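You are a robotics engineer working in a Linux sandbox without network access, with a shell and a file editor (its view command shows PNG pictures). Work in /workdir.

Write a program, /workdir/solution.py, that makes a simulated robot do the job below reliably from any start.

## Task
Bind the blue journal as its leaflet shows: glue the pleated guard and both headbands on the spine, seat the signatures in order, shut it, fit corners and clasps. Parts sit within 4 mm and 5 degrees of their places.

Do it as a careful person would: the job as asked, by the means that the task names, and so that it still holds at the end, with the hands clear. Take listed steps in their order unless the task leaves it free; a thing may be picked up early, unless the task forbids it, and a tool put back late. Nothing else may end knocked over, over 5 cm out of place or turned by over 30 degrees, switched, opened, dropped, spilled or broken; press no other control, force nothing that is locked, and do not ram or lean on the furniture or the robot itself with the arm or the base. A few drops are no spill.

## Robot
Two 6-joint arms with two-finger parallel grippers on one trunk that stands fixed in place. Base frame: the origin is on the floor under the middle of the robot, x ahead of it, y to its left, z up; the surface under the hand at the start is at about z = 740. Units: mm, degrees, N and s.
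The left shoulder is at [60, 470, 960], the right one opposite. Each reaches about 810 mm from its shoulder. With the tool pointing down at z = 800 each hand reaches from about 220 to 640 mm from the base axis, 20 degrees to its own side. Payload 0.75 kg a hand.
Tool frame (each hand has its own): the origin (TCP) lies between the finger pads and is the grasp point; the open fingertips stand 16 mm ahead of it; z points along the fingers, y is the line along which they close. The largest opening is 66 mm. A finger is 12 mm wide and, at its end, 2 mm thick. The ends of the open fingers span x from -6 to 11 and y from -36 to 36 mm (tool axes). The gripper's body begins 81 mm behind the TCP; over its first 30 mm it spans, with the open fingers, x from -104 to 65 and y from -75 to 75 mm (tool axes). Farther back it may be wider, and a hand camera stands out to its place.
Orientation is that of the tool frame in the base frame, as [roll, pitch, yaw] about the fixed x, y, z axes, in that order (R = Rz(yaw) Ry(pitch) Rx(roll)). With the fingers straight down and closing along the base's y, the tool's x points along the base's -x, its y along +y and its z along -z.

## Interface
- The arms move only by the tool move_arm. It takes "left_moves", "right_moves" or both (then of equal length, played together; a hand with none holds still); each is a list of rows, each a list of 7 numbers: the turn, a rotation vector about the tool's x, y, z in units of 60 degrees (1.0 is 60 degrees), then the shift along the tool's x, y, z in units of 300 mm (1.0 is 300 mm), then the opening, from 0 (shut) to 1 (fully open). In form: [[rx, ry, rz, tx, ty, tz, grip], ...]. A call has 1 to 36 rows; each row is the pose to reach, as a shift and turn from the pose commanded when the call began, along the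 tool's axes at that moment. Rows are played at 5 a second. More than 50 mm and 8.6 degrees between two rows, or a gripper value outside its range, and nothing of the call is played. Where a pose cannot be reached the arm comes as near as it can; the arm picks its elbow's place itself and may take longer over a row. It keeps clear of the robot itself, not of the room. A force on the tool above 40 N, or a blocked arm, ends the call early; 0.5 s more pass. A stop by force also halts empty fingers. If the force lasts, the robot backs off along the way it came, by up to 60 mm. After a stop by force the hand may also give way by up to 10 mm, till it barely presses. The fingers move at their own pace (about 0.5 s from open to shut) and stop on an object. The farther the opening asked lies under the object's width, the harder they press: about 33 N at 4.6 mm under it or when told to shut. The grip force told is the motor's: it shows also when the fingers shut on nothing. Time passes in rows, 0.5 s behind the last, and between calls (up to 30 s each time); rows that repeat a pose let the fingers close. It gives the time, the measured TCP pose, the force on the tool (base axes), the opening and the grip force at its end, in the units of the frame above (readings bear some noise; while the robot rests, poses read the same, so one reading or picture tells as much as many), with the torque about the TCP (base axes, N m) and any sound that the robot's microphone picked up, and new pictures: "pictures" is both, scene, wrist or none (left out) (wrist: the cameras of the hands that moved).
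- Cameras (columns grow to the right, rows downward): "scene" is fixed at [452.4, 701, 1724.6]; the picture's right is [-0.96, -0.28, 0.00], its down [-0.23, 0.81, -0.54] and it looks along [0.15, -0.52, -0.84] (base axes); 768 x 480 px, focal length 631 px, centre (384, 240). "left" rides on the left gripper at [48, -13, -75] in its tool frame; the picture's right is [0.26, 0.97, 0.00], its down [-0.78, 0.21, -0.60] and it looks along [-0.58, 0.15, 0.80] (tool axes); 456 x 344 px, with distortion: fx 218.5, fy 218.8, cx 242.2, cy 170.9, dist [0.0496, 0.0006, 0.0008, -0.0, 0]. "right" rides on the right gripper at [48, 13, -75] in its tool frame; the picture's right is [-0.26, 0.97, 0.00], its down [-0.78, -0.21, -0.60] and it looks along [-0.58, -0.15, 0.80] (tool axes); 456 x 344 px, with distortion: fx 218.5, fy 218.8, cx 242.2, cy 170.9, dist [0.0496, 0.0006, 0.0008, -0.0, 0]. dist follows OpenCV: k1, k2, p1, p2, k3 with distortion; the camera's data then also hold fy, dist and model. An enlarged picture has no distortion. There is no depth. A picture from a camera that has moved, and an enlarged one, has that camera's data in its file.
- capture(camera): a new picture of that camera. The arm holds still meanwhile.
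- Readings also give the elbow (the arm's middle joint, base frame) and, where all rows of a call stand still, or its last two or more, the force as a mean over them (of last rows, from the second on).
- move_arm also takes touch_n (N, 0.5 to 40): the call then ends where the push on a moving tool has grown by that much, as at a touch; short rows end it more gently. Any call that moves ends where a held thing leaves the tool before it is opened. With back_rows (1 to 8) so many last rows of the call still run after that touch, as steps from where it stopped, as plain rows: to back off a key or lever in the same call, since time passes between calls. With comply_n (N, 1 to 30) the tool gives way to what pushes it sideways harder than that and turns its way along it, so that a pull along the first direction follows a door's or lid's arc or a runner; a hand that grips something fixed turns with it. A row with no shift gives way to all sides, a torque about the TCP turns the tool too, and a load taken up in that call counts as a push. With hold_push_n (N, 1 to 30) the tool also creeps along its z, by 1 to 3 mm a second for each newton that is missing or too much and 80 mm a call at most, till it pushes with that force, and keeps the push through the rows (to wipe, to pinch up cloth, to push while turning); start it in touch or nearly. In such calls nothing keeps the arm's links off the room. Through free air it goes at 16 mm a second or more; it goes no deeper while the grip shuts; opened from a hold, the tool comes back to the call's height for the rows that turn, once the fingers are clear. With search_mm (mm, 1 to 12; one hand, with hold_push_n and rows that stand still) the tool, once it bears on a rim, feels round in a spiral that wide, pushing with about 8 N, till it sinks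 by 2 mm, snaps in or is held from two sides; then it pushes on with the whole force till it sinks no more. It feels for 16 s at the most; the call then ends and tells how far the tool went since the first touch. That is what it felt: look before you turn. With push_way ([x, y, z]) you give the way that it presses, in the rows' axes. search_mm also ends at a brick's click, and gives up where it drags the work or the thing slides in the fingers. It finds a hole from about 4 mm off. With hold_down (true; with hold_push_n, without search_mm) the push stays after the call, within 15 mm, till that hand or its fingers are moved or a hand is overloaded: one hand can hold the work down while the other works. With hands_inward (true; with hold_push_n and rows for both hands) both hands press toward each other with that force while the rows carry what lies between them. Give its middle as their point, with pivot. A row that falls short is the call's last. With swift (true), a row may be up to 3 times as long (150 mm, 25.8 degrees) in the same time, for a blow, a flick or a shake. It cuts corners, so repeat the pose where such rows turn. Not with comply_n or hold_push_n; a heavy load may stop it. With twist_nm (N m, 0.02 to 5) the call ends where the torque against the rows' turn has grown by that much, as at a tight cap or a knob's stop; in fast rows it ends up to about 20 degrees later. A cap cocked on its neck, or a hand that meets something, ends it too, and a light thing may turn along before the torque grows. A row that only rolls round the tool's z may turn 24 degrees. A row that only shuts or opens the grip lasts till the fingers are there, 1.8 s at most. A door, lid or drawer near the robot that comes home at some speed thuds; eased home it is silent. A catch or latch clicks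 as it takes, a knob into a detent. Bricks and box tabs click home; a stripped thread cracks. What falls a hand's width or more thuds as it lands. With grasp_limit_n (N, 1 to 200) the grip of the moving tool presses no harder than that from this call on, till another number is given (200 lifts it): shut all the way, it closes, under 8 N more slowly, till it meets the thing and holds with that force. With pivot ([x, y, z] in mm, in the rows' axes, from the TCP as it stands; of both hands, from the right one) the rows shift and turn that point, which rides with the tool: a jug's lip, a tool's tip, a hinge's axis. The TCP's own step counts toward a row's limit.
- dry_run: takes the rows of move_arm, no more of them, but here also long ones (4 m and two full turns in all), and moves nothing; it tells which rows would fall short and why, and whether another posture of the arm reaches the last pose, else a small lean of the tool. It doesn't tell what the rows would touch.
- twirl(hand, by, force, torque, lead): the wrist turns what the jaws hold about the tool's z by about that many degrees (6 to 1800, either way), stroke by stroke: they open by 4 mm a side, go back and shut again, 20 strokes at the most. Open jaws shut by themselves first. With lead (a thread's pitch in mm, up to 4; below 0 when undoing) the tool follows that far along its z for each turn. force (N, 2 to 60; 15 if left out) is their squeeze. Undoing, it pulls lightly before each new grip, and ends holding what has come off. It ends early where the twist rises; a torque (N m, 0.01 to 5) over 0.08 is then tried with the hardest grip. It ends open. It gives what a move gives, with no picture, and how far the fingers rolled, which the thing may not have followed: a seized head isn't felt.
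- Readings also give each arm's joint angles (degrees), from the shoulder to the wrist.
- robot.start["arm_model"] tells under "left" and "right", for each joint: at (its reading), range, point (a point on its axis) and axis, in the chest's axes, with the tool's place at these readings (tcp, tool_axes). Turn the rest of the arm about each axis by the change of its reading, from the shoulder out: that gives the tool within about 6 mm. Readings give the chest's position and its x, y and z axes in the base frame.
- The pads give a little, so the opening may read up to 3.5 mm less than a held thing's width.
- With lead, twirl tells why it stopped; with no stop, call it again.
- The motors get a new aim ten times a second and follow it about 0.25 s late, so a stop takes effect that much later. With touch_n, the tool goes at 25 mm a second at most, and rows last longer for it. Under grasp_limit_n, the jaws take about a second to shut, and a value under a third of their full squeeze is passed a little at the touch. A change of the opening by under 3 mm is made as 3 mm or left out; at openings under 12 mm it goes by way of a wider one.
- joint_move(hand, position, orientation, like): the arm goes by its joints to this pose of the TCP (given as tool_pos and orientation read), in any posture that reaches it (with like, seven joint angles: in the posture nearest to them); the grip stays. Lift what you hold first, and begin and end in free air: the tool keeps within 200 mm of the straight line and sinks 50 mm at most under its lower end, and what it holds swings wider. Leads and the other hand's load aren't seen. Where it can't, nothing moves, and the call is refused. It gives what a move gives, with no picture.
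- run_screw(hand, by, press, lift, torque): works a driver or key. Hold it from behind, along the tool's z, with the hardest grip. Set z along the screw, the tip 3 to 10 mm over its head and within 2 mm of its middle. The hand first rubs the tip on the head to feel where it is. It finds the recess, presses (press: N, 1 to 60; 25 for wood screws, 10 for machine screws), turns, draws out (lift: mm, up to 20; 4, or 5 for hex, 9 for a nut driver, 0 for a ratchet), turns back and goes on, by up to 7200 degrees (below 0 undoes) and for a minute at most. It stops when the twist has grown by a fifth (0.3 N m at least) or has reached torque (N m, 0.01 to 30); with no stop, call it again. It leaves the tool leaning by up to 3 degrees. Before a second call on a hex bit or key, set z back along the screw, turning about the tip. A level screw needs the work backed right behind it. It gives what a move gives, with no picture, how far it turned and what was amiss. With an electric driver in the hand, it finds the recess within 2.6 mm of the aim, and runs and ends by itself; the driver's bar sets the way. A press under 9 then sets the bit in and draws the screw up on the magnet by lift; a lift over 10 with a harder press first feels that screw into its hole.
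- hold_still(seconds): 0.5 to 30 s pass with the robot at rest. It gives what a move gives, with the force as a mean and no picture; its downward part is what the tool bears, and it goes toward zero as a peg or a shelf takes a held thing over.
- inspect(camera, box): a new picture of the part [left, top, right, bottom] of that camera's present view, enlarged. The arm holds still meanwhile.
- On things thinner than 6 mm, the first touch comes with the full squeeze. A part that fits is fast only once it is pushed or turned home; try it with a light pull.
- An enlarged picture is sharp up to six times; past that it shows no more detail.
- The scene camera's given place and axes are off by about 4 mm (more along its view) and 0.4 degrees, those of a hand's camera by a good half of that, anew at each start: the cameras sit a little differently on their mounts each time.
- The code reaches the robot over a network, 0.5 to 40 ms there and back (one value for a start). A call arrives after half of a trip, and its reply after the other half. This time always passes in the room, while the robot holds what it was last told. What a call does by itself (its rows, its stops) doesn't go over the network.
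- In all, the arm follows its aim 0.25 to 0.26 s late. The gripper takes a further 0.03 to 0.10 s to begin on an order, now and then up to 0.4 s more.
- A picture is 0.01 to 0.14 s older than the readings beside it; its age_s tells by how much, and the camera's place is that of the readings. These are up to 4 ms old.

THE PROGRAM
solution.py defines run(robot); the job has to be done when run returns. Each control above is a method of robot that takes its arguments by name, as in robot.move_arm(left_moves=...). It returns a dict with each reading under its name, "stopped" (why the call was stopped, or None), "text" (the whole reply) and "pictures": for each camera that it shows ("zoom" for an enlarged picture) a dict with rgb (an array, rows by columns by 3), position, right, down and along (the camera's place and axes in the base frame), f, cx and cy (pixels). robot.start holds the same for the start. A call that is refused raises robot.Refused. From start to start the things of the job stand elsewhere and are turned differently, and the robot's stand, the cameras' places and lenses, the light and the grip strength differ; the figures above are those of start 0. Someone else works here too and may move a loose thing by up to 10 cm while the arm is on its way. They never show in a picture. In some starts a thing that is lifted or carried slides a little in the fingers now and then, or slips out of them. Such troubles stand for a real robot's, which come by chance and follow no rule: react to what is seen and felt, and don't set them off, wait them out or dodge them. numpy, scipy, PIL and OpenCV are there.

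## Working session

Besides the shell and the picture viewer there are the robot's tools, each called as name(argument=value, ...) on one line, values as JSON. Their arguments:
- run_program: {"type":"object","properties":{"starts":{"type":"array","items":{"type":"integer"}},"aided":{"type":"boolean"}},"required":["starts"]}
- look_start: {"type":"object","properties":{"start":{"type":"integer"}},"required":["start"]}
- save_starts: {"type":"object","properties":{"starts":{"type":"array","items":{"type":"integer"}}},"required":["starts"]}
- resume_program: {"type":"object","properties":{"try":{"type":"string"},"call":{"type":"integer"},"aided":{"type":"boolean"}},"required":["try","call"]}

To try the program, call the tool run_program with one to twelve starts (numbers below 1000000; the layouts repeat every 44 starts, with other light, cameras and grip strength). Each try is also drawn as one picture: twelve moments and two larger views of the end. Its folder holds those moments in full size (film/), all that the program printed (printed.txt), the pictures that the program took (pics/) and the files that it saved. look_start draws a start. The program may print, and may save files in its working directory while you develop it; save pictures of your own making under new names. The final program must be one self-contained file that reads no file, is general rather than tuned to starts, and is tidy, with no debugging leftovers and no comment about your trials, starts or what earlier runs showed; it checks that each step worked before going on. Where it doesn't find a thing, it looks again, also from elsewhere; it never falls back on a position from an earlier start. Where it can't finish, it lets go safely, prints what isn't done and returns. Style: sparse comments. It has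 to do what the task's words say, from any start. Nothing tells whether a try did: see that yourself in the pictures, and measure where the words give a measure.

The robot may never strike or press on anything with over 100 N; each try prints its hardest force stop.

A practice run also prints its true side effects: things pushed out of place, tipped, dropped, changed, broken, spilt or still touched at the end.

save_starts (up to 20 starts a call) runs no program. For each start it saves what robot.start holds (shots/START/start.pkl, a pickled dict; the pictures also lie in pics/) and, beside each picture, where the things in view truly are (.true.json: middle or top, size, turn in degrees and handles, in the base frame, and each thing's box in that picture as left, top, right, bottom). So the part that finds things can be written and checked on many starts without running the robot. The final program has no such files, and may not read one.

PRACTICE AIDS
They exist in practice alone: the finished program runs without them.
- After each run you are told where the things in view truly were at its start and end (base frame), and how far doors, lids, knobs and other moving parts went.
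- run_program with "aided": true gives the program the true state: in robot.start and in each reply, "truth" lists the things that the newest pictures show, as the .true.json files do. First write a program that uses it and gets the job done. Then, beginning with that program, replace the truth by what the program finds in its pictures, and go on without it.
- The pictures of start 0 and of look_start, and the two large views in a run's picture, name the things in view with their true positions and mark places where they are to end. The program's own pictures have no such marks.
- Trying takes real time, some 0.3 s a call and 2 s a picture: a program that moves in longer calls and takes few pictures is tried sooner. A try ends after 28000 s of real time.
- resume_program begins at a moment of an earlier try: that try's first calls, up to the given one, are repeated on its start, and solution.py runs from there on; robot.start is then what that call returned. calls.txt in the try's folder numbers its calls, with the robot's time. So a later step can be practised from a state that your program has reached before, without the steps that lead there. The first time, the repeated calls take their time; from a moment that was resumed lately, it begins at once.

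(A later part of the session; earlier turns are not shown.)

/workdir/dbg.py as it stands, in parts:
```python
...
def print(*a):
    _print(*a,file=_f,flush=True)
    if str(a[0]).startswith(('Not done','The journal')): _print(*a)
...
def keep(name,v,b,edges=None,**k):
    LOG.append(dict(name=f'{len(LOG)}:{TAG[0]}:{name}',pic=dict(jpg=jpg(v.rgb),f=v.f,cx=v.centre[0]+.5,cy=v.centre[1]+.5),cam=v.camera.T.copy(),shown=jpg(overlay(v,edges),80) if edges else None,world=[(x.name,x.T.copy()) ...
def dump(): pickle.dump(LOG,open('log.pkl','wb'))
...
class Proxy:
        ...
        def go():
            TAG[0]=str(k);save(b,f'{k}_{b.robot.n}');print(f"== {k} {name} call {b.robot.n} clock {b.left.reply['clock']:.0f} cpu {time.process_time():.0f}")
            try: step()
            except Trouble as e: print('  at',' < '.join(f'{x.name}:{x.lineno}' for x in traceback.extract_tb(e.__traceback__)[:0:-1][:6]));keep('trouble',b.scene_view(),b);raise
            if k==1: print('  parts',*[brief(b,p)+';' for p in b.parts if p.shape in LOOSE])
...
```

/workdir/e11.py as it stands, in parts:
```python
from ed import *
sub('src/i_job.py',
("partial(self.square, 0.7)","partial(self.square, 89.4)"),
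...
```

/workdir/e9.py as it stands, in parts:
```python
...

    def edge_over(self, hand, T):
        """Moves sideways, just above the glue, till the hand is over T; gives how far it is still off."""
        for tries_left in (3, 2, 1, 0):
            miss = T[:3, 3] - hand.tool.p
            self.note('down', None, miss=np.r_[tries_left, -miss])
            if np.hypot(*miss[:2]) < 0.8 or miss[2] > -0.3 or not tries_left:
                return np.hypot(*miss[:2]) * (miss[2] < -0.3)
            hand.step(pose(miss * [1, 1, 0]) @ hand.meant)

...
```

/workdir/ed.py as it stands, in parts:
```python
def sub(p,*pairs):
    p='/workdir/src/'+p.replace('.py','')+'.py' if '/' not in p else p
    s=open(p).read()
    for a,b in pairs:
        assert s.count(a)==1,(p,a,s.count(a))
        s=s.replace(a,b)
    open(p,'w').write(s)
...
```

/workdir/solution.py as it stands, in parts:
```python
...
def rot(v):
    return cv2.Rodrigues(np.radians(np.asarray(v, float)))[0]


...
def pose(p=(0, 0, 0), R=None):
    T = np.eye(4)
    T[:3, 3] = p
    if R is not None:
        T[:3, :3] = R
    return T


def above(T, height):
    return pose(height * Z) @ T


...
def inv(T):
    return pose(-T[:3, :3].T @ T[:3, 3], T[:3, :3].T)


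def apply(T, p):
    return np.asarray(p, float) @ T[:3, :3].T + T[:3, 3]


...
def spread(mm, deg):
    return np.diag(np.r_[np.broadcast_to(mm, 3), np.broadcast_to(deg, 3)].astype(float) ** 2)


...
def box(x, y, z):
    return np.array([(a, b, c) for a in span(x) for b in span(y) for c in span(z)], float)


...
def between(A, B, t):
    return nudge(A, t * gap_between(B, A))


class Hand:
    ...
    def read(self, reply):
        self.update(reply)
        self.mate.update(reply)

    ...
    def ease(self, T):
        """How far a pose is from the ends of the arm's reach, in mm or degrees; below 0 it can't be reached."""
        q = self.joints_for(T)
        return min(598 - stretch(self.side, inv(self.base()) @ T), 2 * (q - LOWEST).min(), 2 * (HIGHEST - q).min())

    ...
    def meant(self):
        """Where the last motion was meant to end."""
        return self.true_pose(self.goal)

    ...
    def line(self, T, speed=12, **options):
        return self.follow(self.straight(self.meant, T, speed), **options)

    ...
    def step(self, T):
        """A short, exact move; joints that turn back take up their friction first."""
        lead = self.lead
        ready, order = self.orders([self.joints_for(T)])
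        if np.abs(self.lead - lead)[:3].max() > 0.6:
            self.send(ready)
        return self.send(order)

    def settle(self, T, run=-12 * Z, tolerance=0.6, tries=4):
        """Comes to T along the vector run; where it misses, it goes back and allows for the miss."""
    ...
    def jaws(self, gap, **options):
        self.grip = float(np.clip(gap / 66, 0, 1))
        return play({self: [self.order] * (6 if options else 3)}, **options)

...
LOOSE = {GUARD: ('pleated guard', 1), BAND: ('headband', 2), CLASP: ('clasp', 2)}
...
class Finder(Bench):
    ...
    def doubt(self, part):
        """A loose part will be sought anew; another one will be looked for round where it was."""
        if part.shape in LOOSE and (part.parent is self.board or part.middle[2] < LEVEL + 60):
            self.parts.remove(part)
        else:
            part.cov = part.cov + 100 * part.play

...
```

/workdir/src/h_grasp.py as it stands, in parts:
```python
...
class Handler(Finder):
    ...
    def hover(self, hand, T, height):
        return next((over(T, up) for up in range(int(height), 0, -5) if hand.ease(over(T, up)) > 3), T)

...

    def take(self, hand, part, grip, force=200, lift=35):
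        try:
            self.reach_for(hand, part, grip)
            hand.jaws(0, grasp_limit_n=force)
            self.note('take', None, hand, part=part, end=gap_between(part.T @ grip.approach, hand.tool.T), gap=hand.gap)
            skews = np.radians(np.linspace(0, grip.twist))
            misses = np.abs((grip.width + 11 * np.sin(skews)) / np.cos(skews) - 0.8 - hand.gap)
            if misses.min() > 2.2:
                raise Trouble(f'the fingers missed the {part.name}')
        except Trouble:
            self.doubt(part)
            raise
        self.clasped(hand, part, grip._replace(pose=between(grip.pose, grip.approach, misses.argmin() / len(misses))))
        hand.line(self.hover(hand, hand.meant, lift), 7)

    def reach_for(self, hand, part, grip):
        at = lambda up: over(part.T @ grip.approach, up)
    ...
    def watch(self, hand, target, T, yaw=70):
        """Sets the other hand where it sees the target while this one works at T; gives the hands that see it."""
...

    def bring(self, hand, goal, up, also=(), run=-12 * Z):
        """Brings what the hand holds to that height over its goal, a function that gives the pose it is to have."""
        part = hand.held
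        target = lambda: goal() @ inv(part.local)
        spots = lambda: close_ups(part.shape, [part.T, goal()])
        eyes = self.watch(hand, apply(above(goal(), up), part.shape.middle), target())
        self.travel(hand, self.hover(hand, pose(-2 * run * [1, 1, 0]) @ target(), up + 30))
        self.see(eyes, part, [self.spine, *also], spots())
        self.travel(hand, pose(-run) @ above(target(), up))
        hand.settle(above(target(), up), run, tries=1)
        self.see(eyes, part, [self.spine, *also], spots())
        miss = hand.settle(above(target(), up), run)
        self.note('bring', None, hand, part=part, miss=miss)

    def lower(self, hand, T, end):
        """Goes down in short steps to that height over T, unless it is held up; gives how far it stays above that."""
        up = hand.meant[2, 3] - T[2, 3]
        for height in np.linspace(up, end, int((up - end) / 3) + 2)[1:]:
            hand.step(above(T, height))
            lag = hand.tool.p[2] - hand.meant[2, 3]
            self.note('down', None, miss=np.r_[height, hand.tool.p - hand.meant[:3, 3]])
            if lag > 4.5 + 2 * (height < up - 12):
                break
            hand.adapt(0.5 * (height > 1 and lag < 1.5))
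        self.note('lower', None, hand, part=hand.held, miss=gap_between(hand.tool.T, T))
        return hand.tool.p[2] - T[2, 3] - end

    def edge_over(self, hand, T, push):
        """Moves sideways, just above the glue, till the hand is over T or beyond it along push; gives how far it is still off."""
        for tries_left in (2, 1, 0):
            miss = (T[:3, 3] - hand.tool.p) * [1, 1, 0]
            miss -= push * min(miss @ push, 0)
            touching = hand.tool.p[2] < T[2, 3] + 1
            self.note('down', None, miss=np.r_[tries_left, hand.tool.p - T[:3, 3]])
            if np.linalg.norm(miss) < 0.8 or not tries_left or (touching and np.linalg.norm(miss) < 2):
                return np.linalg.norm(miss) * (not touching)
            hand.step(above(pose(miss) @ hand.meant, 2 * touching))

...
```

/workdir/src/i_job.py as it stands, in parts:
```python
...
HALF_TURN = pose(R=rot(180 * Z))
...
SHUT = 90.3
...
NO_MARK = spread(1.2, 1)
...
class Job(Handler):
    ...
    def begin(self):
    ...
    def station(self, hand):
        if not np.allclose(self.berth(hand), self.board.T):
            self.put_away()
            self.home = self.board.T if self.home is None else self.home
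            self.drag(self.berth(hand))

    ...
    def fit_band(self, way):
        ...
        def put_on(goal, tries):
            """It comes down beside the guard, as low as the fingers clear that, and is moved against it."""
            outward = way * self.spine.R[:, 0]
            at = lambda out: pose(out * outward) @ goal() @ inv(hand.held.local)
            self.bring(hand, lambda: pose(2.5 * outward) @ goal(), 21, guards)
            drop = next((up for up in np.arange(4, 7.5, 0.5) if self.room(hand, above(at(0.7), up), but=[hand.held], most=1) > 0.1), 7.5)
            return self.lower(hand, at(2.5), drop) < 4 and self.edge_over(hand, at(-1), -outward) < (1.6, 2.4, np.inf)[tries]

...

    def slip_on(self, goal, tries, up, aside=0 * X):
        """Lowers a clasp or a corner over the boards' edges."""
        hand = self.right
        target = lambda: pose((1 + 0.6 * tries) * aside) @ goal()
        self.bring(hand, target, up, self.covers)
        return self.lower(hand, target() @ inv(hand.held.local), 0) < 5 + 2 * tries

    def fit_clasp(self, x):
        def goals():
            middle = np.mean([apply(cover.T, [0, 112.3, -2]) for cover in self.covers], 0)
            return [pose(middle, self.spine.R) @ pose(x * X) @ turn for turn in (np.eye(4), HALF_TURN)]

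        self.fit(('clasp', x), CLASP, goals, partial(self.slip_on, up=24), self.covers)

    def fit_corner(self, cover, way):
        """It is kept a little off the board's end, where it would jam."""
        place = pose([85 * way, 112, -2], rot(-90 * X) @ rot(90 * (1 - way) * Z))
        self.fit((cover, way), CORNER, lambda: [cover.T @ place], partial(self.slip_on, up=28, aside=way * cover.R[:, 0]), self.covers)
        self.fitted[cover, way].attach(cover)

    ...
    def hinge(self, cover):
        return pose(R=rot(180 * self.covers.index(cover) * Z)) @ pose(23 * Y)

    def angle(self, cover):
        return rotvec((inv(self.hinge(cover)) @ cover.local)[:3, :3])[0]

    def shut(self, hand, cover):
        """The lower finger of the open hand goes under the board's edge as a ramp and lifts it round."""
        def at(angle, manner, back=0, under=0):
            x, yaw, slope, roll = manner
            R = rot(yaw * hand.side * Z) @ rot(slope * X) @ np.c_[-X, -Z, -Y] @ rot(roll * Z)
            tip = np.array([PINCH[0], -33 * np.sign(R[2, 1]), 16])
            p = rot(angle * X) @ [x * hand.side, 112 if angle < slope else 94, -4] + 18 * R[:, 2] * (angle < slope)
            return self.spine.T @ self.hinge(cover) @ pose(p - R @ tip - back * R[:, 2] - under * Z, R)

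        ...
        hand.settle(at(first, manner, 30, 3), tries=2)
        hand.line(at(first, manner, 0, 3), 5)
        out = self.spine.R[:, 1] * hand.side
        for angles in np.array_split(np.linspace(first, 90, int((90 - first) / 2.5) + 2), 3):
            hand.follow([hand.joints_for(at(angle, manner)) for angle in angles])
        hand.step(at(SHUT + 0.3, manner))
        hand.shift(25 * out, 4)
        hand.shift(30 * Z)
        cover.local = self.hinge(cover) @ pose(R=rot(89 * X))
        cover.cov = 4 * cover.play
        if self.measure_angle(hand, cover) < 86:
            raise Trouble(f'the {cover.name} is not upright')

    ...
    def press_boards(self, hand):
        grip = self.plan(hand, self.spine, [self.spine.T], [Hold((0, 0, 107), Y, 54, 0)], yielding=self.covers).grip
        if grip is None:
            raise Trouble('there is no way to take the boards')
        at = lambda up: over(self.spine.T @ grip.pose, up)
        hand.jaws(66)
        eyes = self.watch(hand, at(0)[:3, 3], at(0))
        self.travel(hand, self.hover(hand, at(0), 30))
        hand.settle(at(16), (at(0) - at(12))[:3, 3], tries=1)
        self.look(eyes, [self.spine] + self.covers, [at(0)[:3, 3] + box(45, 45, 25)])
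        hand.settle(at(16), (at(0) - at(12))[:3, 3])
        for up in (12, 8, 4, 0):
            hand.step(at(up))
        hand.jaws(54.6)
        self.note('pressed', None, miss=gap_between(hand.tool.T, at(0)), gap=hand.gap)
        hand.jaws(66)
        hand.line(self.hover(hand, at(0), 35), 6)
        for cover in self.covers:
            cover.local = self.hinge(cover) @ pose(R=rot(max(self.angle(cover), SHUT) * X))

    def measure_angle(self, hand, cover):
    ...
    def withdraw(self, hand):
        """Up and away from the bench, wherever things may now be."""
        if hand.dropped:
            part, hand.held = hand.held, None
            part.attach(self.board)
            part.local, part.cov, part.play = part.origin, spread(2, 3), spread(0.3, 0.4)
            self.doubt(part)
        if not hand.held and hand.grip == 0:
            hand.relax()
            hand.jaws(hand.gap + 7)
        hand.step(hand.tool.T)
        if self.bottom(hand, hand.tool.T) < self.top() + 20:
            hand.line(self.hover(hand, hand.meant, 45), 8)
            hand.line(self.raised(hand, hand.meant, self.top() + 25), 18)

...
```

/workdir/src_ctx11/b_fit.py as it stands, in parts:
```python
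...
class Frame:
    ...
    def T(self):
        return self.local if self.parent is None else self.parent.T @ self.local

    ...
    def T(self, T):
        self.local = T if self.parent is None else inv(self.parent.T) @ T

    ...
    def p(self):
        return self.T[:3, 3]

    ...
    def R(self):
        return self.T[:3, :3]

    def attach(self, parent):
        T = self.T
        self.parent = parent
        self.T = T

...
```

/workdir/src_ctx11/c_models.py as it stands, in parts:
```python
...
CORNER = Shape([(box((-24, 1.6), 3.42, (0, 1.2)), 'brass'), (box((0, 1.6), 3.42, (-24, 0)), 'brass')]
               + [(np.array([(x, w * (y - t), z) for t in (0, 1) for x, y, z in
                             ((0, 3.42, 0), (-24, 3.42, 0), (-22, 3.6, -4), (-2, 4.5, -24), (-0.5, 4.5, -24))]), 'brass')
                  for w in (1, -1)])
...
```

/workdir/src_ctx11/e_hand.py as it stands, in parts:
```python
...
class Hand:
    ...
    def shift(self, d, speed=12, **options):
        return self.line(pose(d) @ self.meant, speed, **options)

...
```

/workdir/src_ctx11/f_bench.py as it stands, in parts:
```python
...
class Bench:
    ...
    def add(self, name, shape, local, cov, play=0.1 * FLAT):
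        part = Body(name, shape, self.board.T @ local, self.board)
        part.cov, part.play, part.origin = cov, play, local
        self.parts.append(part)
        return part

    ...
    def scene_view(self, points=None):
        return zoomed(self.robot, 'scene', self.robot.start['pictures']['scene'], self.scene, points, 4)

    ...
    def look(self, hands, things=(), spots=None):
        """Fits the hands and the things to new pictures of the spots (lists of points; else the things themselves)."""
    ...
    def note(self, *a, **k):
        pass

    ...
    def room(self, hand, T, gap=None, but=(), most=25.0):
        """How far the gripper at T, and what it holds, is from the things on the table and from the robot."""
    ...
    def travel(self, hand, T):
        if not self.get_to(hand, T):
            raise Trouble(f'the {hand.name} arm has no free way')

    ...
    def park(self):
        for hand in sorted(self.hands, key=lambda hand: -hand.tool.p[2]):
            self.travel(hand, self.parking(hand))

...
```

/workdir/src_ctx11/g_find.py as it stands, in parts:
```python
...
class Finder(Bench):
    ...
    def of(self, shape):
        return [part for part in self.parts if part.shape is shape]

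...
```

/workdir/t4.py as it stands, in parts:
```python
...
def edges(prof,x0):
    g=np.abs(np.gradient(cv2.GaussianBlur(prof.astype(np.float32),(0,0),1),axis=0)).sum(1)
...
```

```bash
cd /workdir && cat src/g_find.py
```

```text
# ---------------------------------------------------------------- finding the loose parts

UPRIGHT, ON_SIDE = np.eye(3), rot(90 * Y)
LOOSE = {GUARD: ('pleated guard', 1), BAND: ('headband', 2), CLASP: ('clasp', 2)}
FACES = {GUARD: [(UPRIGHT, 180)], BAND: [(UPRIGHT, 180), (ON_SIDE, 360)], CLASP: [(UPRIGHT, 180), (ON_SIDE, 360)]}
TILTS = np.array([rot((a, b, 0)) for a, b in product(range(-32, 33), repeat=2)
                  if 0 < np.hypot(a, b) <= 32 and (a * b == 0 or a % 8 == b % 8 == 0)])
# Pleats and stripes repeat by this much, so a fit may be off by one of them.
REPEAT = {GUARD: PITCH, BAND: 4.4}
# Where the right hand looks for loose parts: the spot on the binding board, distance, dip and direction.
OUTLOOKS = [((10, -280), 380, 65, 0), ((-130, -260), 340, 78, 0), ((-130, -20), 340, 70, 30), ((140, -280), 280, 60, 45),
            ((-90, -370), 260, 88, 0), ((60, -380), 260, 60, -35), ((190, -130), 300, 60, 30), ((0, -60), 330, 60, 45),
            ((-110, -330), 260, 60, 60), ((-110, 150), 380, 55, 60)]
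DETAIL = []
SURE = 0.63
BARE = ('wood', 'mat', 'block', 'cream', 'lining')


def on_deck(p, margin=0):
    return (np.abs(p[..., 0] + 20) < 142 - margin) & (np.abs(p[..., 1]) < 390 - margin)


def tipping(T):
    """The turn by which a lying part is off the level."""
    up = T[:3, np.abs(T[2, :3]).argmax()]
    return unit(np.cross(Z, up * np.sign(up[2]))) * np.degrees(np.arccos(min(abs(up[2]), 1)))


def lying(part, mm, degrees):
    """How unsure the pose of a lying part is: it slides and turns on what bears it, and rocks if it is tipped over an edge."""
    tilt = tipping(part.T)
    tipped = np.linalg.norm(tilt) > 2
    rock = np.r_[0, 0, 0, unit(tilt) * degrees / 40] * tipped
    cov = turned(spread((mm, mm, mm / (4 if tipped else 40)), (0.03, 0.03, degrees)), rot(tilt)) + np.outer(rock, rock)
    reach = carry(part.p - part.middle)
    return reach @ cov @ reach.T


class Chart:
    """A view laid out on a level grid over the binding board, to tell parts by their colours."""

    def __init__(self, view, world, board, middle, reach, step, wood=None):
        x, y = np.meshgrid(*(np.arange(m - r, m + r, step) for m, r in zip(middle, reach)))
        self.view, self.step, self.points = view, step, np.dstack([x, y, np.full_like(x, DECK + 8)])
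        p = apply(board.T, self.points)
        self.uv, depth = view.project(p)
        seen, stuff = view.inside(self.uv, 1) & (depth > 20) & (np.linalg.norm(p - view.camera.p, axis=-1) < 520), np.full(x.shape, -1)
        stuff[seen] = view.cast(world, self.uv[seen])[2]
        self.bare, self.mat = (cv2.erode(np.uint8(np.isin(stuff, [STUFF.index(name) for name in names])), np.ones((3, 3), np.uint8))
                               for names in (BARE, ['mat']))
        colour, deck = np.log(view.sample(self.uv) + 14), stuff == STUFF.index('wood')
        self.wood = np.median(colour[deck], 0) if wood is None and deck.any() else wood
        red, green, blue = (colour - (np.log(COLOUR['wood']) if self.wood is None else self.wood)).transpose(2, 0, 1)
        pink = red + blue - 2 * green
        glare = deck & (colour[..., :2].min(-1) > np.log(256))
        self.cues = {BAND: pink > 0.24, CLASP: (pink < -0.19) & (red - green > -0.22) | glare,
                     GUARD: (blue - red > 0.08) & (red - green > -0.17) & (red < -0.35)}
        self.pale = (pink > 0.14) & (red > -0.8) | (blue - red > 0.15) & (red > -0.3) & (self.mat > 0)

    def hints(self, shape):
        """Spots that have the colours of that kind of part while nothing known stands there."""
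        least, usual = {BAND: (4, 35), CLASP: (20, 130), GUARD: (120, 650)}[shape]
        _, _, stats, middles = cv2.connectedComponentsWithStats(self.bare * (self.pale if shape is BAND else self.cues[shape]))
        blobs = [(abs(np.log(area / usual)), k) for k, area in enumerate(stats[:, 4]) if k and least <= area < 4 * usual]
        return [self.points[0, 0] + self.step * np.r_[middles[k], 0] for _, k in sorted(blobs)[:5]]

    def single_out(self, shape):
        """Keeps to the patch of the part's colour that is largest and nearest the middle."""
        mask = cv2.morphologyEx(self.cues[shape] * self.bare, cv2.MORPH_CLOSE, np.ones((5, 5), np.uint8))
        n, labels, stats, middles = cv2.connectedComponentsWithStats(mask)
        off = np.linalg.norm(middles / len(mask) - 0.5, axis=1)
        self.patch = labels == (1 + np.argmax(stats[1:, 4] * np.exp(-(off[1:] / 0.2) ** 2)) if n > 1 else -1)
        self.patch &= self.bare > 0
        return self

    def covered(self, part):
        """The cells that the coloured bits of the part would cover."""
        stuff = self.view.cast([part], self.uv.reshape(-1, 2))[2].reshape(self.bare.shape)
        return (stuff >= 0) & (stuff != STUFF.index('cloth')) & (self.bare > 0)

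    def overlap(self, part):
        covered = self.covered(part)
        return (2 * (covered & self.patch).sum() + 10) / (covered.sum() + self.patch.sum() + 20)

    def offset(self, part):
        """The shift (board frame) that would bring the part onto the patch."""
        covered = self.covered(part)
        return self.points[self.patch].mean(0) - self.points[covered].mean(0) if covered.any() and self.patch.any() else np.zeros(3)


class Finder(Bench):
    def ground(self, p):
        """The height of what lies under points (board frame)."""
        case = apply(inv(self.board.T), np.vstack([c.corners for c in self.covers]))
        on_case = ((p[..., :2] > case.min(0)[:2]) & (p[..., :2] < case.max(0)[:2])).all(-1)
        return np.where(on_case, 0, np.where(on_deck(p), DECK, MAT))

    def rests(self, shape, spot, R):
        """The ways for a part to lie with its middle about over the spot: flat, or tipped over an edge (board frame)."""
        under = (shape.probes - shape.middle) @ R.T
        under = under[under[:, 2] < under[:, 2].min() + 3]
        sides = ConvexHull(under[:, :2]).equations
        under = under[(under[:, :2] @ sides[:, :2].T + sides[:, 2]).max(1) > -1.2]
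        under = under[np.argsort(under[:, 2])]
        under, spot, ways = under[np.unique(under[:, :2] // 1.5, axis=0, return_index=True)[1]], spot * [1, 1, 0], {}
        shifts = np.vstack([np.zeros(3), box(2.5, 2.5, 0)[::2]])
        for shift, ground in zip(shifts, self.ground(under + spot + shifts[:, None])):
            high, low = ground.max(), ground.min()
            borne = under[ground == high, :2]
            flat = (borne.min(0) < 0).all() and (borne.max(0) > 0).all()
            if (flat, high) not in ways:
                tilt, height = UPRIGHT, high - ((shape.corners - shape.middle) @ R[2]).min()
                if not flat:
                    p = under @ TILTS.transpose(0, 2, 1) + spot + shift
                    foot, prop = (low - p[..., 2]).max(1), np.where(self.ground(p) == high, high - p[..., 2], -99).max(1)
                    k = np.argmin(np.maximum(foot, prop) + 2 * np.abs(foot - prop))
                    tilt, height = TILTS[k], max(foot[k], prop[k])
                ways[flat, high] = pose(spot + height * Z - tilt @ R @ shape.middle, tilt @ R)
        return ways

    def resting(self, shape, spot, R):
        return next(iter(self.rests(shape, spot, R).values()))

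    def guesses(self, chart, part, spot):
        """Level poses of the part near the spot that would cover the chart's patch."""
        shape = part.shape
        for face, turn in FACES[shape]:
            found = []
            for R in (rot(yaw * Z) @ face for yaw in range(0, turn, 5 if shape is GUARD else 10)):
                part.local = pose([*spot[:2], DECK + 8] - R @ shape.middle, R)
                for _ in range(2):
                    part.local = pose(chart.offset(part)) @ part.local
                found.append((chart.overlap(part), part.local))
            yield from (local for _, local in sorted(found, key=lambda option: -option[0])[:3])

    def lays(self, shape, view, local):
        """The ways for a part to rest so that the view shows it about as at that pose."""
        eye, R, ways = apply(inv(self.board.T), view.camera.p), rot(-tipping(local)) @ local[:3, :3], {}
        ray = apply(local, shape.middle) - eye
        for height in np.ptp(shape.corners @ R[2]) / 2 + np.r_[MAT:DECK + 1, 0]:
            for way, rest in self.rests(shape, eye + ray * (height - eye[2]) / ray[2], R).items():
                miss = abs(apply(rest, shape.middle)[2] - height)
                if miss < ways.get(way, (1.2,))[0]:
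                    ways[way] = miss, rest
        return [rest for _, rest in ways.values()]

    def near_edge(self, part):
        return np.ptp(self.ground(apply(part.local, part.shape.probes) + box(3, 3, 0)[:, None])) > 0

    def identify(self, charts, part, spot):
        """Lays the part where it fits the charts best near the spot; gives how well that is."""
        world, views = self.things(), [chart.view for chart in charts]
        earlier = {view.camera: (view.camera.T, spread(1.5, 0.01)) for view in views[:-1]}

        def tried(local, doubt):
            part.local = local
            search(views, [part], world, part, lying(part, doubt, min(2 + 2 * doubt, 6)), 700)
            fit = refine(views, [part], world, {part: (self.board.T @ local, lying(part, 2 + doubt, 6)), **earlier})
            whole = sum(e.weight.sum() * e.spacing for e in outline(views, [part], [], margin=-1e4))
            score = fit.share() * min(fit.length()[1] / (0.6 * whole + 1), 1)
            DETAIL.append((score, [chart.overlap(part) for chart in charts]))
            score = score ** 0.75 * np.mean([chart.overlap(part) for chart in charts]) ** 0.25
            for camera, (T, _) in earlier.items():
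                camera.T = T
            return score, part.local, fit.cov[part] + 0.2 / len(views) ** 2 * lying(part, 2, 6)

        shape, rank = part.shape, lambda options: sorted(options, key=lambda option: -option[0])
        found = rank(tried(rest, doubt) for chart in charts for local in self.guesses(chart, part, spot)
                     for rest in self.lays(shape, chart.view, local) for doubt in (0.4, 1 + shape.radius / 20))
        shifts = {way * REPEAT.get(shape, 0) for way in (0, 1, -1)}
        found = rank(tried(rest, 0.5) for score, local, _ in found[:3] if score > 0.3 for shift in shifts
                     for rest in self.lays(shape, views[-1], local @ pose(shift * Y)))
        if not found:
            return 0
        score, part.local, cov = found[0]
        part.cov, part.play = (turned(c, self.board.R.T) for c in (cov, lying(part, 0.3, 0.3)))
        return score

    def of(self, shape):
        return [part for part in self.parts if part.shape is shape]

    def missing(self, shapes=LOOSE):
        return [shape for shape in shapes if len(self.of(shape)) < LOOSE[shape][1]]

    def settled(self, part):
        """Whether the part lies flat on the binding board, so that it rides along."""
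        p = apply(inv(self.board.T), part.corners)
        return p[:, 2].min() > DECK - 1.5 and on_deck(p, -20).all() and on_deck(p.mean(0), 4)

    def doubt(self, part):
        """A loose part will be sought anew; another one will be looked for round where it was."""
        if part.shape in LOOSE and (part.parent is self.board or part.middle[2] < LEVEL + 60):
            self.parts.remove(part)
        else:
            part.cov = part.cov + 100 * part.play

    def look(self, hands, things=(), spots=None):
        """Also notices loose parts that are no longer where they lay."""
        fit = super().look(hands, things, spots)
        for part in self.things(things):
            if part.shape in LOOSE and part.parent is self.board and fit.length(part)[1] > 90 and fit.share(part) < 0.3 * fit.share():
                self.note('GONE', None, part=part, share=fit.share(part), n=fit.length(part)[1])
                self.doubt(part)
        return fit

    def close_up(self, hand, shape, spot, wood):
        reach = shape.radius + 14
        view = hand.picture(apply(self.board.T, spot + box(reach, reach, 8)))
        view.camera, view.blinds = Frame(view.camera.T), [Body(b.name, b.shape, b.T) for b in self.arms()]
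        level = spot + (spot - apply(inv(self.board.T), view.camera.p)) * (spot[2] - DECK - 8) / (view.camera.p[2] - LEVEL - spot[2])
        return Chart(view, self.everything(), self.board, level, (reach, reach), reach / 36, wood).single_out(shape)

    def spot_parts(self, hand):
        """Adds the missing parts that the hand sees; a doubtful one gets a second look from the side."""
        whole, leads = Chart(self.look([hand]).views[0], self.everything(), self.board, (30, -15), (260, 455), 3), []
        for shape in self.missing():
            sure = len(self.of(shape))
            for spot in whole.hints(shape):
                if sure < LOOSE[shape][1]:
                    part, chart = Body(LOOSE[shape][0], shape, parent=self.board), self.close_up(hand, shape, spot, whole.wood)
                    score = self.identify([chart], part, spot)
                    self.note('lead', chart.view, hand, part=part, score=score, spot=spot)
                    leads.append((score, part, chart))
                    sure += score > SURE
        for score, part, chart in sorted(leads, key=lambda lead: -lead[0]):
            spot = apply(part.local, part.shape.middle)
            known = any((np.abs(apply(inv(other.T), part.middle) - other.shape.middle) < other.shape.high - other.shape.middle + 2).all()
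                        for other in self.parts)
            if known or score < 0.4 or not self.missing([part.shape]):
                continue
            least = SURE
            if score < least or self.near_edge(part):
                around = np.vstack([np.zeros(3), 12 * np.array([X, -X, Y, -Y])])
                seen_from = np.degrees(np.arctan2(*(part.middle - chart.view.camera.p)[1::-1]))
                sides = sorted((70, -45, 15), key=lambda yaw: -min(abs(yaw - seen_from), 70))
                poses = (self.viewpoint(hand, part.middle + 6 * Z, 200 + part.shape.radius, 52, yaw, around=around) for yaw in sides)
                if any(T is not None and self.get_to(hand, T) for T in poses):
                    self.look([hand])
                    second = self.close_up(hand, part.shape, spot, whole.wood)
                    score, least = self.identify([chart, second], part, spot), 0.47
                    self.note('second', second.view, hand, part=part, score=score, spot=spot)
            if score > least:
                self.parts.append(part)

    def survey(self, shapes=LOOSE):
        """Looks from one place after the other till all parts of these kinds are known."""
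        hand = self.right
        for spot, distance, dip, yaw in OUTLOOKS:
            T = self.viewpoint(hand, apply(self.board.T, [*spot, DECK + 10]), distance, dip, yaw) if self.missing(shapes) else None
            if T is not None and self.get_to(hand, T):
                if not hand.held and hand.grip < 1:
                    hand.jaws(66)
                self.spot_parts(hand)

    def need(self, shapes):
        self.survey(shapes)
        if self.missing(shapes):
            raise Trouble(f'a {LOOSE[self.missing(shapes)[0]][0]} is not to be found')

    def read_rack(self, signatures):
        """Sorts the signatures into the rack's slots by the colours of their tabs."""
        hand = self.left
        T = self.viewpoint(hand, apply(self.board.T, [-10, RACK[2] - 30, 75]), 260, 62, -15)
        if T is None:
            raise Trouble('the rack cannot be seen')
        self.travel(hand, T)
        self.look([hand])
        view = hand.picture(np.vstack([s.corners[s.corners[:, 2] > LEVEL + 50] for s in signatures]))
        patch = np.array(list(product((-5, 0, 5), range(-8, 9, 2), (96, 100, 104)))) + [-10, 0, DECK]
        cost = np.zeros((len(ORDER), len(RACK)))
        for (i, colour), (j, y) in product(enumerate(ORDER), enumerate(RACK)):
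            seen = tone(view.sample(view.project(apply(self.board.T, patch + [TAB[colour], y, 0]))[0][None])[0])
            cost[i, j] = np.percentile(np.linalg.norm((seen - tone(COLOUR[colour]))[:, 1:], axis=1), 15)
        for signature, j in zip(signatures, linear_sum_assignment(cost)[1]):
            signature.local = signature.origin = pose([-10, RACK[j], DECK])
        self.note('rack', view, hand, slots=linear_sum_assignment(cost)[1], cost=cost.min(1), next=np.sort(cost, 1)[:, 1])
```

```bash
cd /workdir && for s in 100 110; do d=$(ls -d runs/054_start$s); grep -B2 -A12 'left the tool' $d/log.txt | cut -c1-250 | grep -v 'find what\|^  at '; done; grep -h 'left the tool' runs/054_start94/log.txt | cut -c1-400; grep -n '^ *83[6-9]\b' runs/054_start94/calls.txt | cut -c1-200
```

```text
  look230 0.72 | tool [-0.0 0.2 -0.1 -0.0 0.0 0.0] | purple signature 0.69 [0.1 0.1 0.0 -0.1 0.0 -0.0]
  take end=[-0.2 -0.5 1.0 -0.2 0.1 -0.1] gap=3.70 what=signature est=[355.2 310.0 800.4][4.0 0.0] true=[353.0 313.0 800.0]y-90T4
  >> 729 move_arm stopped in row 6 (left hand): the held thing left the tool; the commanded pose is now the measured one stopped in row 6 (left hand): the held thing left the tool; the commanded pose is now the measured one
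Trouble: the purple signature slipped from the fingers
  opened [0.6 1.1 -0.3 0.2 -0.2 0.1]
== 10 the purple signature call 745 clock 878 cpu 114
  plan what=purple signature n=62.00 cost=4.95 awk=3.51 slants=[20.0 22.1] at=[48.0 0.0 100.0] open=24.80
  look233 0.72 | tool [-0.9 -0.8 -0.3 0.0 0.1 0.1] | purple signature 0.69 [8.6 0.6 8.3 3.6 1.8 0.2]
  look235 0.72 | tool [-0.4 0.2 -0.3 0.0 0.0 0.0] | purple signature 0.67 [0.1 -0.0 -0.2 0.2 0.6 -0.2]
  take end=[-0.3 -0.3 0.8 -0.3 0.0 -0.1] gap=3.70 what=signature est=[364.6 309.3 808.1][3.7 2.4] true=[364.0 313.0 800.0]y-90T4
  look239 0.78 | tool [0.2 -0.7 -0.8 0.3 -0.0 0.0] | tool [-0.1 -1.6 0.3 -0.1 0.0 0.0] | purple signature 0.68 [1.0 0.8 7.8 -0.4 2.5 -0.3] | case 0.80 [0.1 0.3 0.0 -0.0 0.0 0.1]
  look243 0.77 | tool [-0.1 -0.6 0.5 0.1 -0.0 -0.0] | tool [-0.1 0.1 0.1 0.0 0.0 0.0] | purple signature 0.69 [-0.1 0.3 -0.0 -0.2 0.0 -0.1] | case 0.79 [0.1 -0.1 0.0 -0.0 0.0 -0.0]
  look218 0.72 | tool [-0.2 0.3 0.3 -0.1 0.0 0.0] | purple signature 0.70 [-0.0 -0.1 0.0 -0.2 0.0 -0.0]
  take end=[-0.8 -0.6 0.6 -0.1 0.1 -0.1] gap=3.80 what=signature est=[357.2 310.0 800.4][3.0 -0.0] true=[355.0 316.0 800.0]y-90T3
  >> 704 move_arm stopped in row 6 (left hand): the held thing left the tool; the commanded pose is now the measured one stopped in row 6 (left hand): the held thing left the tool; the commanded pose is now the measured one
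Trouble: the purple signature slipped from the fingers
  opened [-0.9 1.4 -1.6 0.3 0.5 -0.1]
== 10 the purple signature call 720 clock 830 cpu 96
  plan what=purple signature n=69.00 cost=4.19 awk=2.88 slants=[15.0 17.1] at=[48.0 0.0 100.0] open=24.80
  look221 0.73 | tool [1.8 -0.6 -0.4 0.1 -0.0 -0.3] | purple signature 0.72 [10.7 1.1 6.0 3.8 1.1 0.2]
  look223 0.72 | tool [0.3 0.5 0.1 -0.0 -0.0 -0.1] | purple signature 0.70 [-0.4 -0.3 -0.1 -0.1 0.6 -0.1]
  take end=[-0.4 -1.6 1.3 -0.0 -0.1 -0.3] gap=3.80 what=signature est=[371.3 309.0 805.9][3.6 1.6] true=[367.0 316.0 800.0]y-90T3
  look227 0.73 | tool [-0.8 -0.2 -1.3 0.3 0.0 -0.1] | tool [-1.0 0.1 0.2 -0.1 0.1 -0.2] | purple signature 0.69 [0.1 -0.6 1.1 0.4 0.1 -0.4] | case 0.76 [1.2 -0.0 0.0 -0.0 0.0 0.5]
  look231 0.78 | tool [-0.1 -0.4 0.6 -0.1 0.1 -0.0] | tool [-0.1 0.1 0.0 -0.0 -0.0 -0.0] | purple signature 0.63 [-0.8 -0.0 -0.3 0.1 -0.5 -0.1] | case 0.84 [-1.0 0.1 -0.0 -0.0 0.0 -0.5]
  >> 838 move_arm stopped in row 6 (right hand): the held thing left the tool; the commanded pose is now the measured one heard: thud / stopped in row 6 (right hand): the held thing left the tool; the commanded pose is now the measured one
836:836 945.8 s joint_move
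837:837 947.8 s move_arm
838:838 949.8 s move_arm
839:839 949.8 s inspect
```

```bash
cd /workdir && cp -r src src_ctx12 && cat ed.py && cat > e13.py <<'E'
from ed import *
sub('src/f_bench.py',
("part.cov, part.play, part.origin = cov, play, local", "part.cov, part.play, part.origin, part.seating = cov, play, local, (cov, play)"))
sub('src/h_grasp.py',
("""        hand.line(self.hover(hand, hand.meant, lift), 7)

    def reach_for""", """        up = self.hover(hand, hand.meant, lift)
        inward = pose(max(-105 - apply(inv(self.board.T), part.middle)[0], 0) * self.board.R[:, 0]) @ up
        free = part.shape in LOOSE and all(self.room(hand, between(hand.meant, inward, t), most=2) > 1 for t in (0.25, 0.5, 0.75, 1))
        hand.line(inward if free and hand.ease(inward) > 3 else up, 7)

    def reach_for"""),
('''    def take(self, hand, part, grip, force=200, lift=35):
''', '''    def take(self, hand, part, grip, force=200, lift=35):
        """A loose part is lifted away from the binding board's near edge, which may jut out over the table's."""
'''),
('''        """Goes down in short steps to that height over T, unless it is held up; gives how far it stays above that."""
        up = hand.meant[2, 3] - T[2, 3]
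''', '''        """Goes down in short steps to that height over T, unless it is held up; gives how far it stays above that."""
        start, up = hand.meant, hand.meant[2, 3] - T[2, 3]
'''),
("            hand.step(above(T, height))\n", "            hand.step(between(start, above(T, end), (up - height) / (up - end)))\n"),
('''    def edge_over(self, hand, T, push):
        """Moves sideways, just above the glue, till the hand is over T or beyond it along push; gives how far it is still off."""
''', '''    def edge_over(self, hand, T):
        """Moves sideways, just above the glue, till the hand is over T; gives how far it is still off."""
'''),
("""            miss -= push * min(miss @ push, 0)
            touching = hand.tool.p[2] < T[2, 3] + 1
""", """            off, touching = np.linalg.norm(miss @ self.spine.R * [1, 0.7, 0]), hand.tool.p[2] < T[2, 3] + 1
"""),
("""            if np.linalg.norm(miss) < 0.8 or not tries_left or (touching and np.linalg.norm(miss) < 2):
                return np.linalg.norm(miss) * (not touching)
""", """            if off < 1 or not tries_left or (touching and off < 1.8):
                return off * (not touching)
"""),
("""        eyes = self.watch(hand, apply(above(goal(), up), part.shape.middle), target())
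        self.travel(hand, self.hover(hand, pose(-2 * run * [1, 1, 0]) @ target(), up + 30))
""", """        eyes = self.approach(hand, self.hover(hand, pose(-2 * run * [1, 1, 0]) @ target(), up + 30),
                             apply(above(goal(), up), part.shape.middle), target())
"""),
("""    def bring(self""", '''    def approach(self, hand, there, target, T):
        """Goes there, with the other hand set to watch; if that has had to make way, it comes back."""
        for _ in range(2):
            eyes = self.watch(hand, target, T)
            post = hand.mate.goal
            self.travel(hand, there)
            if hand.mate.goal is post:
                return eyes
            self.note('sent away', None)
        return [hand]

    def bring(self'''))
sub('src/i_job.py',
('''            """It comes down beside the guard, as low as the fingers clear that, and is moved against it."""
            outward = way * self.spine.R[:, 0]
            at = lambda out: pose(out * outward) @ goal() @ inv(hand.held.local)
''', '''            """It comes down as low as the fingers clear the guard, and a little off that; touching it, it would tip when let go."""
            outward = way * self.spine.R[:, 0]
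            at = lambda: pose(np.clip(1 + way * guards[0].local[0, 3], 0, 1) * outward) @ goal() @ inv(hand.held.local)
'''),
("above(at(0.7), up)", "above(at(), up)"),
("return self.lower(hand, at(2.5), drop) < 4 and self.edge_over(hand, at(-1), -outward) < (1.6, 2.4, np.inf)[tries]",
 "return self.lower(hand, at(), drop) < 4 and self.edge_over(hand, at()) < (1.4, 2, np.inf)[tries]"),
('''    def slip_on(self, goal, tries, up, aside=0 * X):
        """Lowers a clasp or a corner over the boards' edges."""
''', '''    def slip_on(self, goal, tries, up, cover=None, aside=0 * X):
        """Lowers a corner over that board's edge, or a clasp over both; it draws what it holds upright on the way."""
'''),
("""        self.bring(hand, target, up, self.covers)
""", """        self.bring(hand, target, up, self.covers)
        for board in [cover] if cover else self.covers:
            self.swung(board, SHUT if cover else max(self.angle(board), SHUT))
"""),
("partial(self.slip_on, up=28, aside=way * cover.R[:, 0])", "partial(self.slip_on, up=28, cover=cover, aside=way * cover.R[:, 0])"),
("""    def shut(self, hand, cover):""", """    def swung(self, cover, angle):
        cover.cov = cover.cov + cover.play * min((angle - self.angle(cover)) ** 2 / 2, 4)
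        cover.local = self.hinge(cover) @ pose(R=rot(angle * X))

    def shut(self, hand, cover):"""),
("""        cover.local = self.hinge(cover) @ pose(R=rot(89 * X))
        cover.cov = 4 * cover.play
""", """        self.swung(cover, 89)
"""),
("""        eyes = self.watch(hand, at(0)[:3, 3], at(0))
        self.travel(hand, self.hover(hand, at(0), 30))
        hand.settle(at(16), (at(0) - at(12))[:3, 3], tries=1)
        self.look(eyes, [self.spine] + self.covers, [at(0)[:3, 3] + box(45, 45, 25)])
        hand.settle(at(16), (at(0) - at(12))[:3, 3])
        for up in (12, 8, 4, 0):
            hand.step(at(up))
        hand.jaws(54.6)
""", """        eyes = self.approach(hand, self.hover(hand, at(0), 30), at(0)[:3, 3], at(0))
        hand.settle(at(20), tries=1)
        self.look(eyes, self.covers, [at(0)[:3, 3] + box(45, 45, 25)])
        hand.settle(pose((self.fore_edge() - self.spine.p) * [1, 1, 0]) @ at(20))
        if self.lower(hand, at(0), 0) < 5:
            for gap in (62, 58.3, 54.6):
                hand.jaws(gap)
"""),
("""            cover.local = self.hinge(cover) @ pose(R=rot(max(self.angle(cover), SHUT) * X))
""", """            self.swung(cover, max(self.angle(cover), SHUT))
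"""),
("""    def fit_clasp(self, x):
        def goals():
            middle = np.mean([apply(cover.T, [0, 112.3, -2]) for cover in self.covers], 0)
            return [pose(middle, self.spine.R) @ pose(x * X) @ turn for turn in (np.eye(4), HALF_TURN)]

""", """    def fore_edge(self):
        return np.mean([apply(cover.T, [0, 112.3, -2]) for cover in self.covers], 0)

    def fit_clasp(self, x):
        goals = lambda: [pose(self.fore_edge(), self.spine.R) @ pose(x * X) @ turn for turn in (np.eye(4), HALF_TURN)]
"""),
("""            part.local, part.cov, part.play = part.origin, spread(2, 3), spread(0.3, 0.4)
            self.doubt(part)
""", """            if part.shape not in LOOSE:
                part.local, (part.cov, part.play), part.stray = part.origin, part.seating, spread(6, 8)
            self.doubt(part)
"""))
E
python3 e13.py && ./build.sh dbg.py && python3 -c "import ast;ast.parse(open('solution.py').read())" && grep -n 'class Body' -A22 src/b_fit.py | head -40
```

```text
def sub(p,*pairs):
    p='/workdir/src/'+p.replace('.py','')+'.py' if '/' not in p else p
    s=open(p).read()
    for a,b in pairs:
        assert s.count(a)==1,(p,a,s.count(a))
        s=s.replace(a,b)
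    open(p,'w').write(s)
def cut(p,a,b,new):
    p='/workdir/src/'+p.replace('.py','')+'.py' if '/' not in p else p
    s=open(p).read();i=s.index(a);j=s.index(b,i) if b else len(s)
    open(p,'w').write(s[:i]+new+s[j:])
116:class Body(Frame):
117-    def __init__(self, name, shape, T=None, parent=None):
118-        super().__init__(T, parent)
119-        self.name, self.shape = name, shape
120-        # How unsure its pose is, in the parent's axes; how much that grows from one look to the next, and by a mishap.
121-        self.cov = self.play = self.stray = None
122-        # Where it was taken from, on the binding board.
123-        self.origin = None
124-
125-    @property
126-    def corners(self):
127-        return apply(self.T, self.shape.corners)
128-
129-    @property
130-    def middle(self):
131-        return apply(self.T, self.shape.middle)
132-
133-
134-def clearance(these, those, most=25.0):
135-    """The least distance between two lists of (shape, pose), up to most."""
136-    for a, A in these:
137-        back = inv(A)
138-        for b, B in those:
```

```bash
cd /workdir && python3 - <<'E'
from ed import *
sub('src/b_fit.py',("""        # Where it was taken from, on the binding board.
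        self.origin = None
""","""        # Where it was taken from, on the binding board, and its cov and play there.
        self.origin = self.seating = None
"""))
E
cat > x.py <<'E'
def run(robot):
    b=Job(Proxy(robot));b.begin();b.station(b.right);h=b.right
    for part,up in zip(b.of(CORNER),(22,26,30,36)):
        plan=b.plan(h,part,[part.T]);b.take(h,part,plan.grip,lift=5)
        h.held=None;part.attach(b.board);part.local=part.origin;part.cov=NO_MARK
        h.shift((up-5)*Z,7);h.jaws(12);h.shift(40*Z)
        T=[t for t in b.robot.capture(camera='right')['truth'] if 'corner' in t['name']]
        print('  dropped from',up,[(t['centre'],t['yaw'],t['tilt']) for t in T if np.linalg.norm(np.subtract(t['centre'],part.middle))<45])
    b.park();keep('end',b.scene_view(apply(b.board.T,box((-160,0),(-380,-250),10))),b);dump()
E
./build.sh dbg.py x.py
```

```text
(no output)
```

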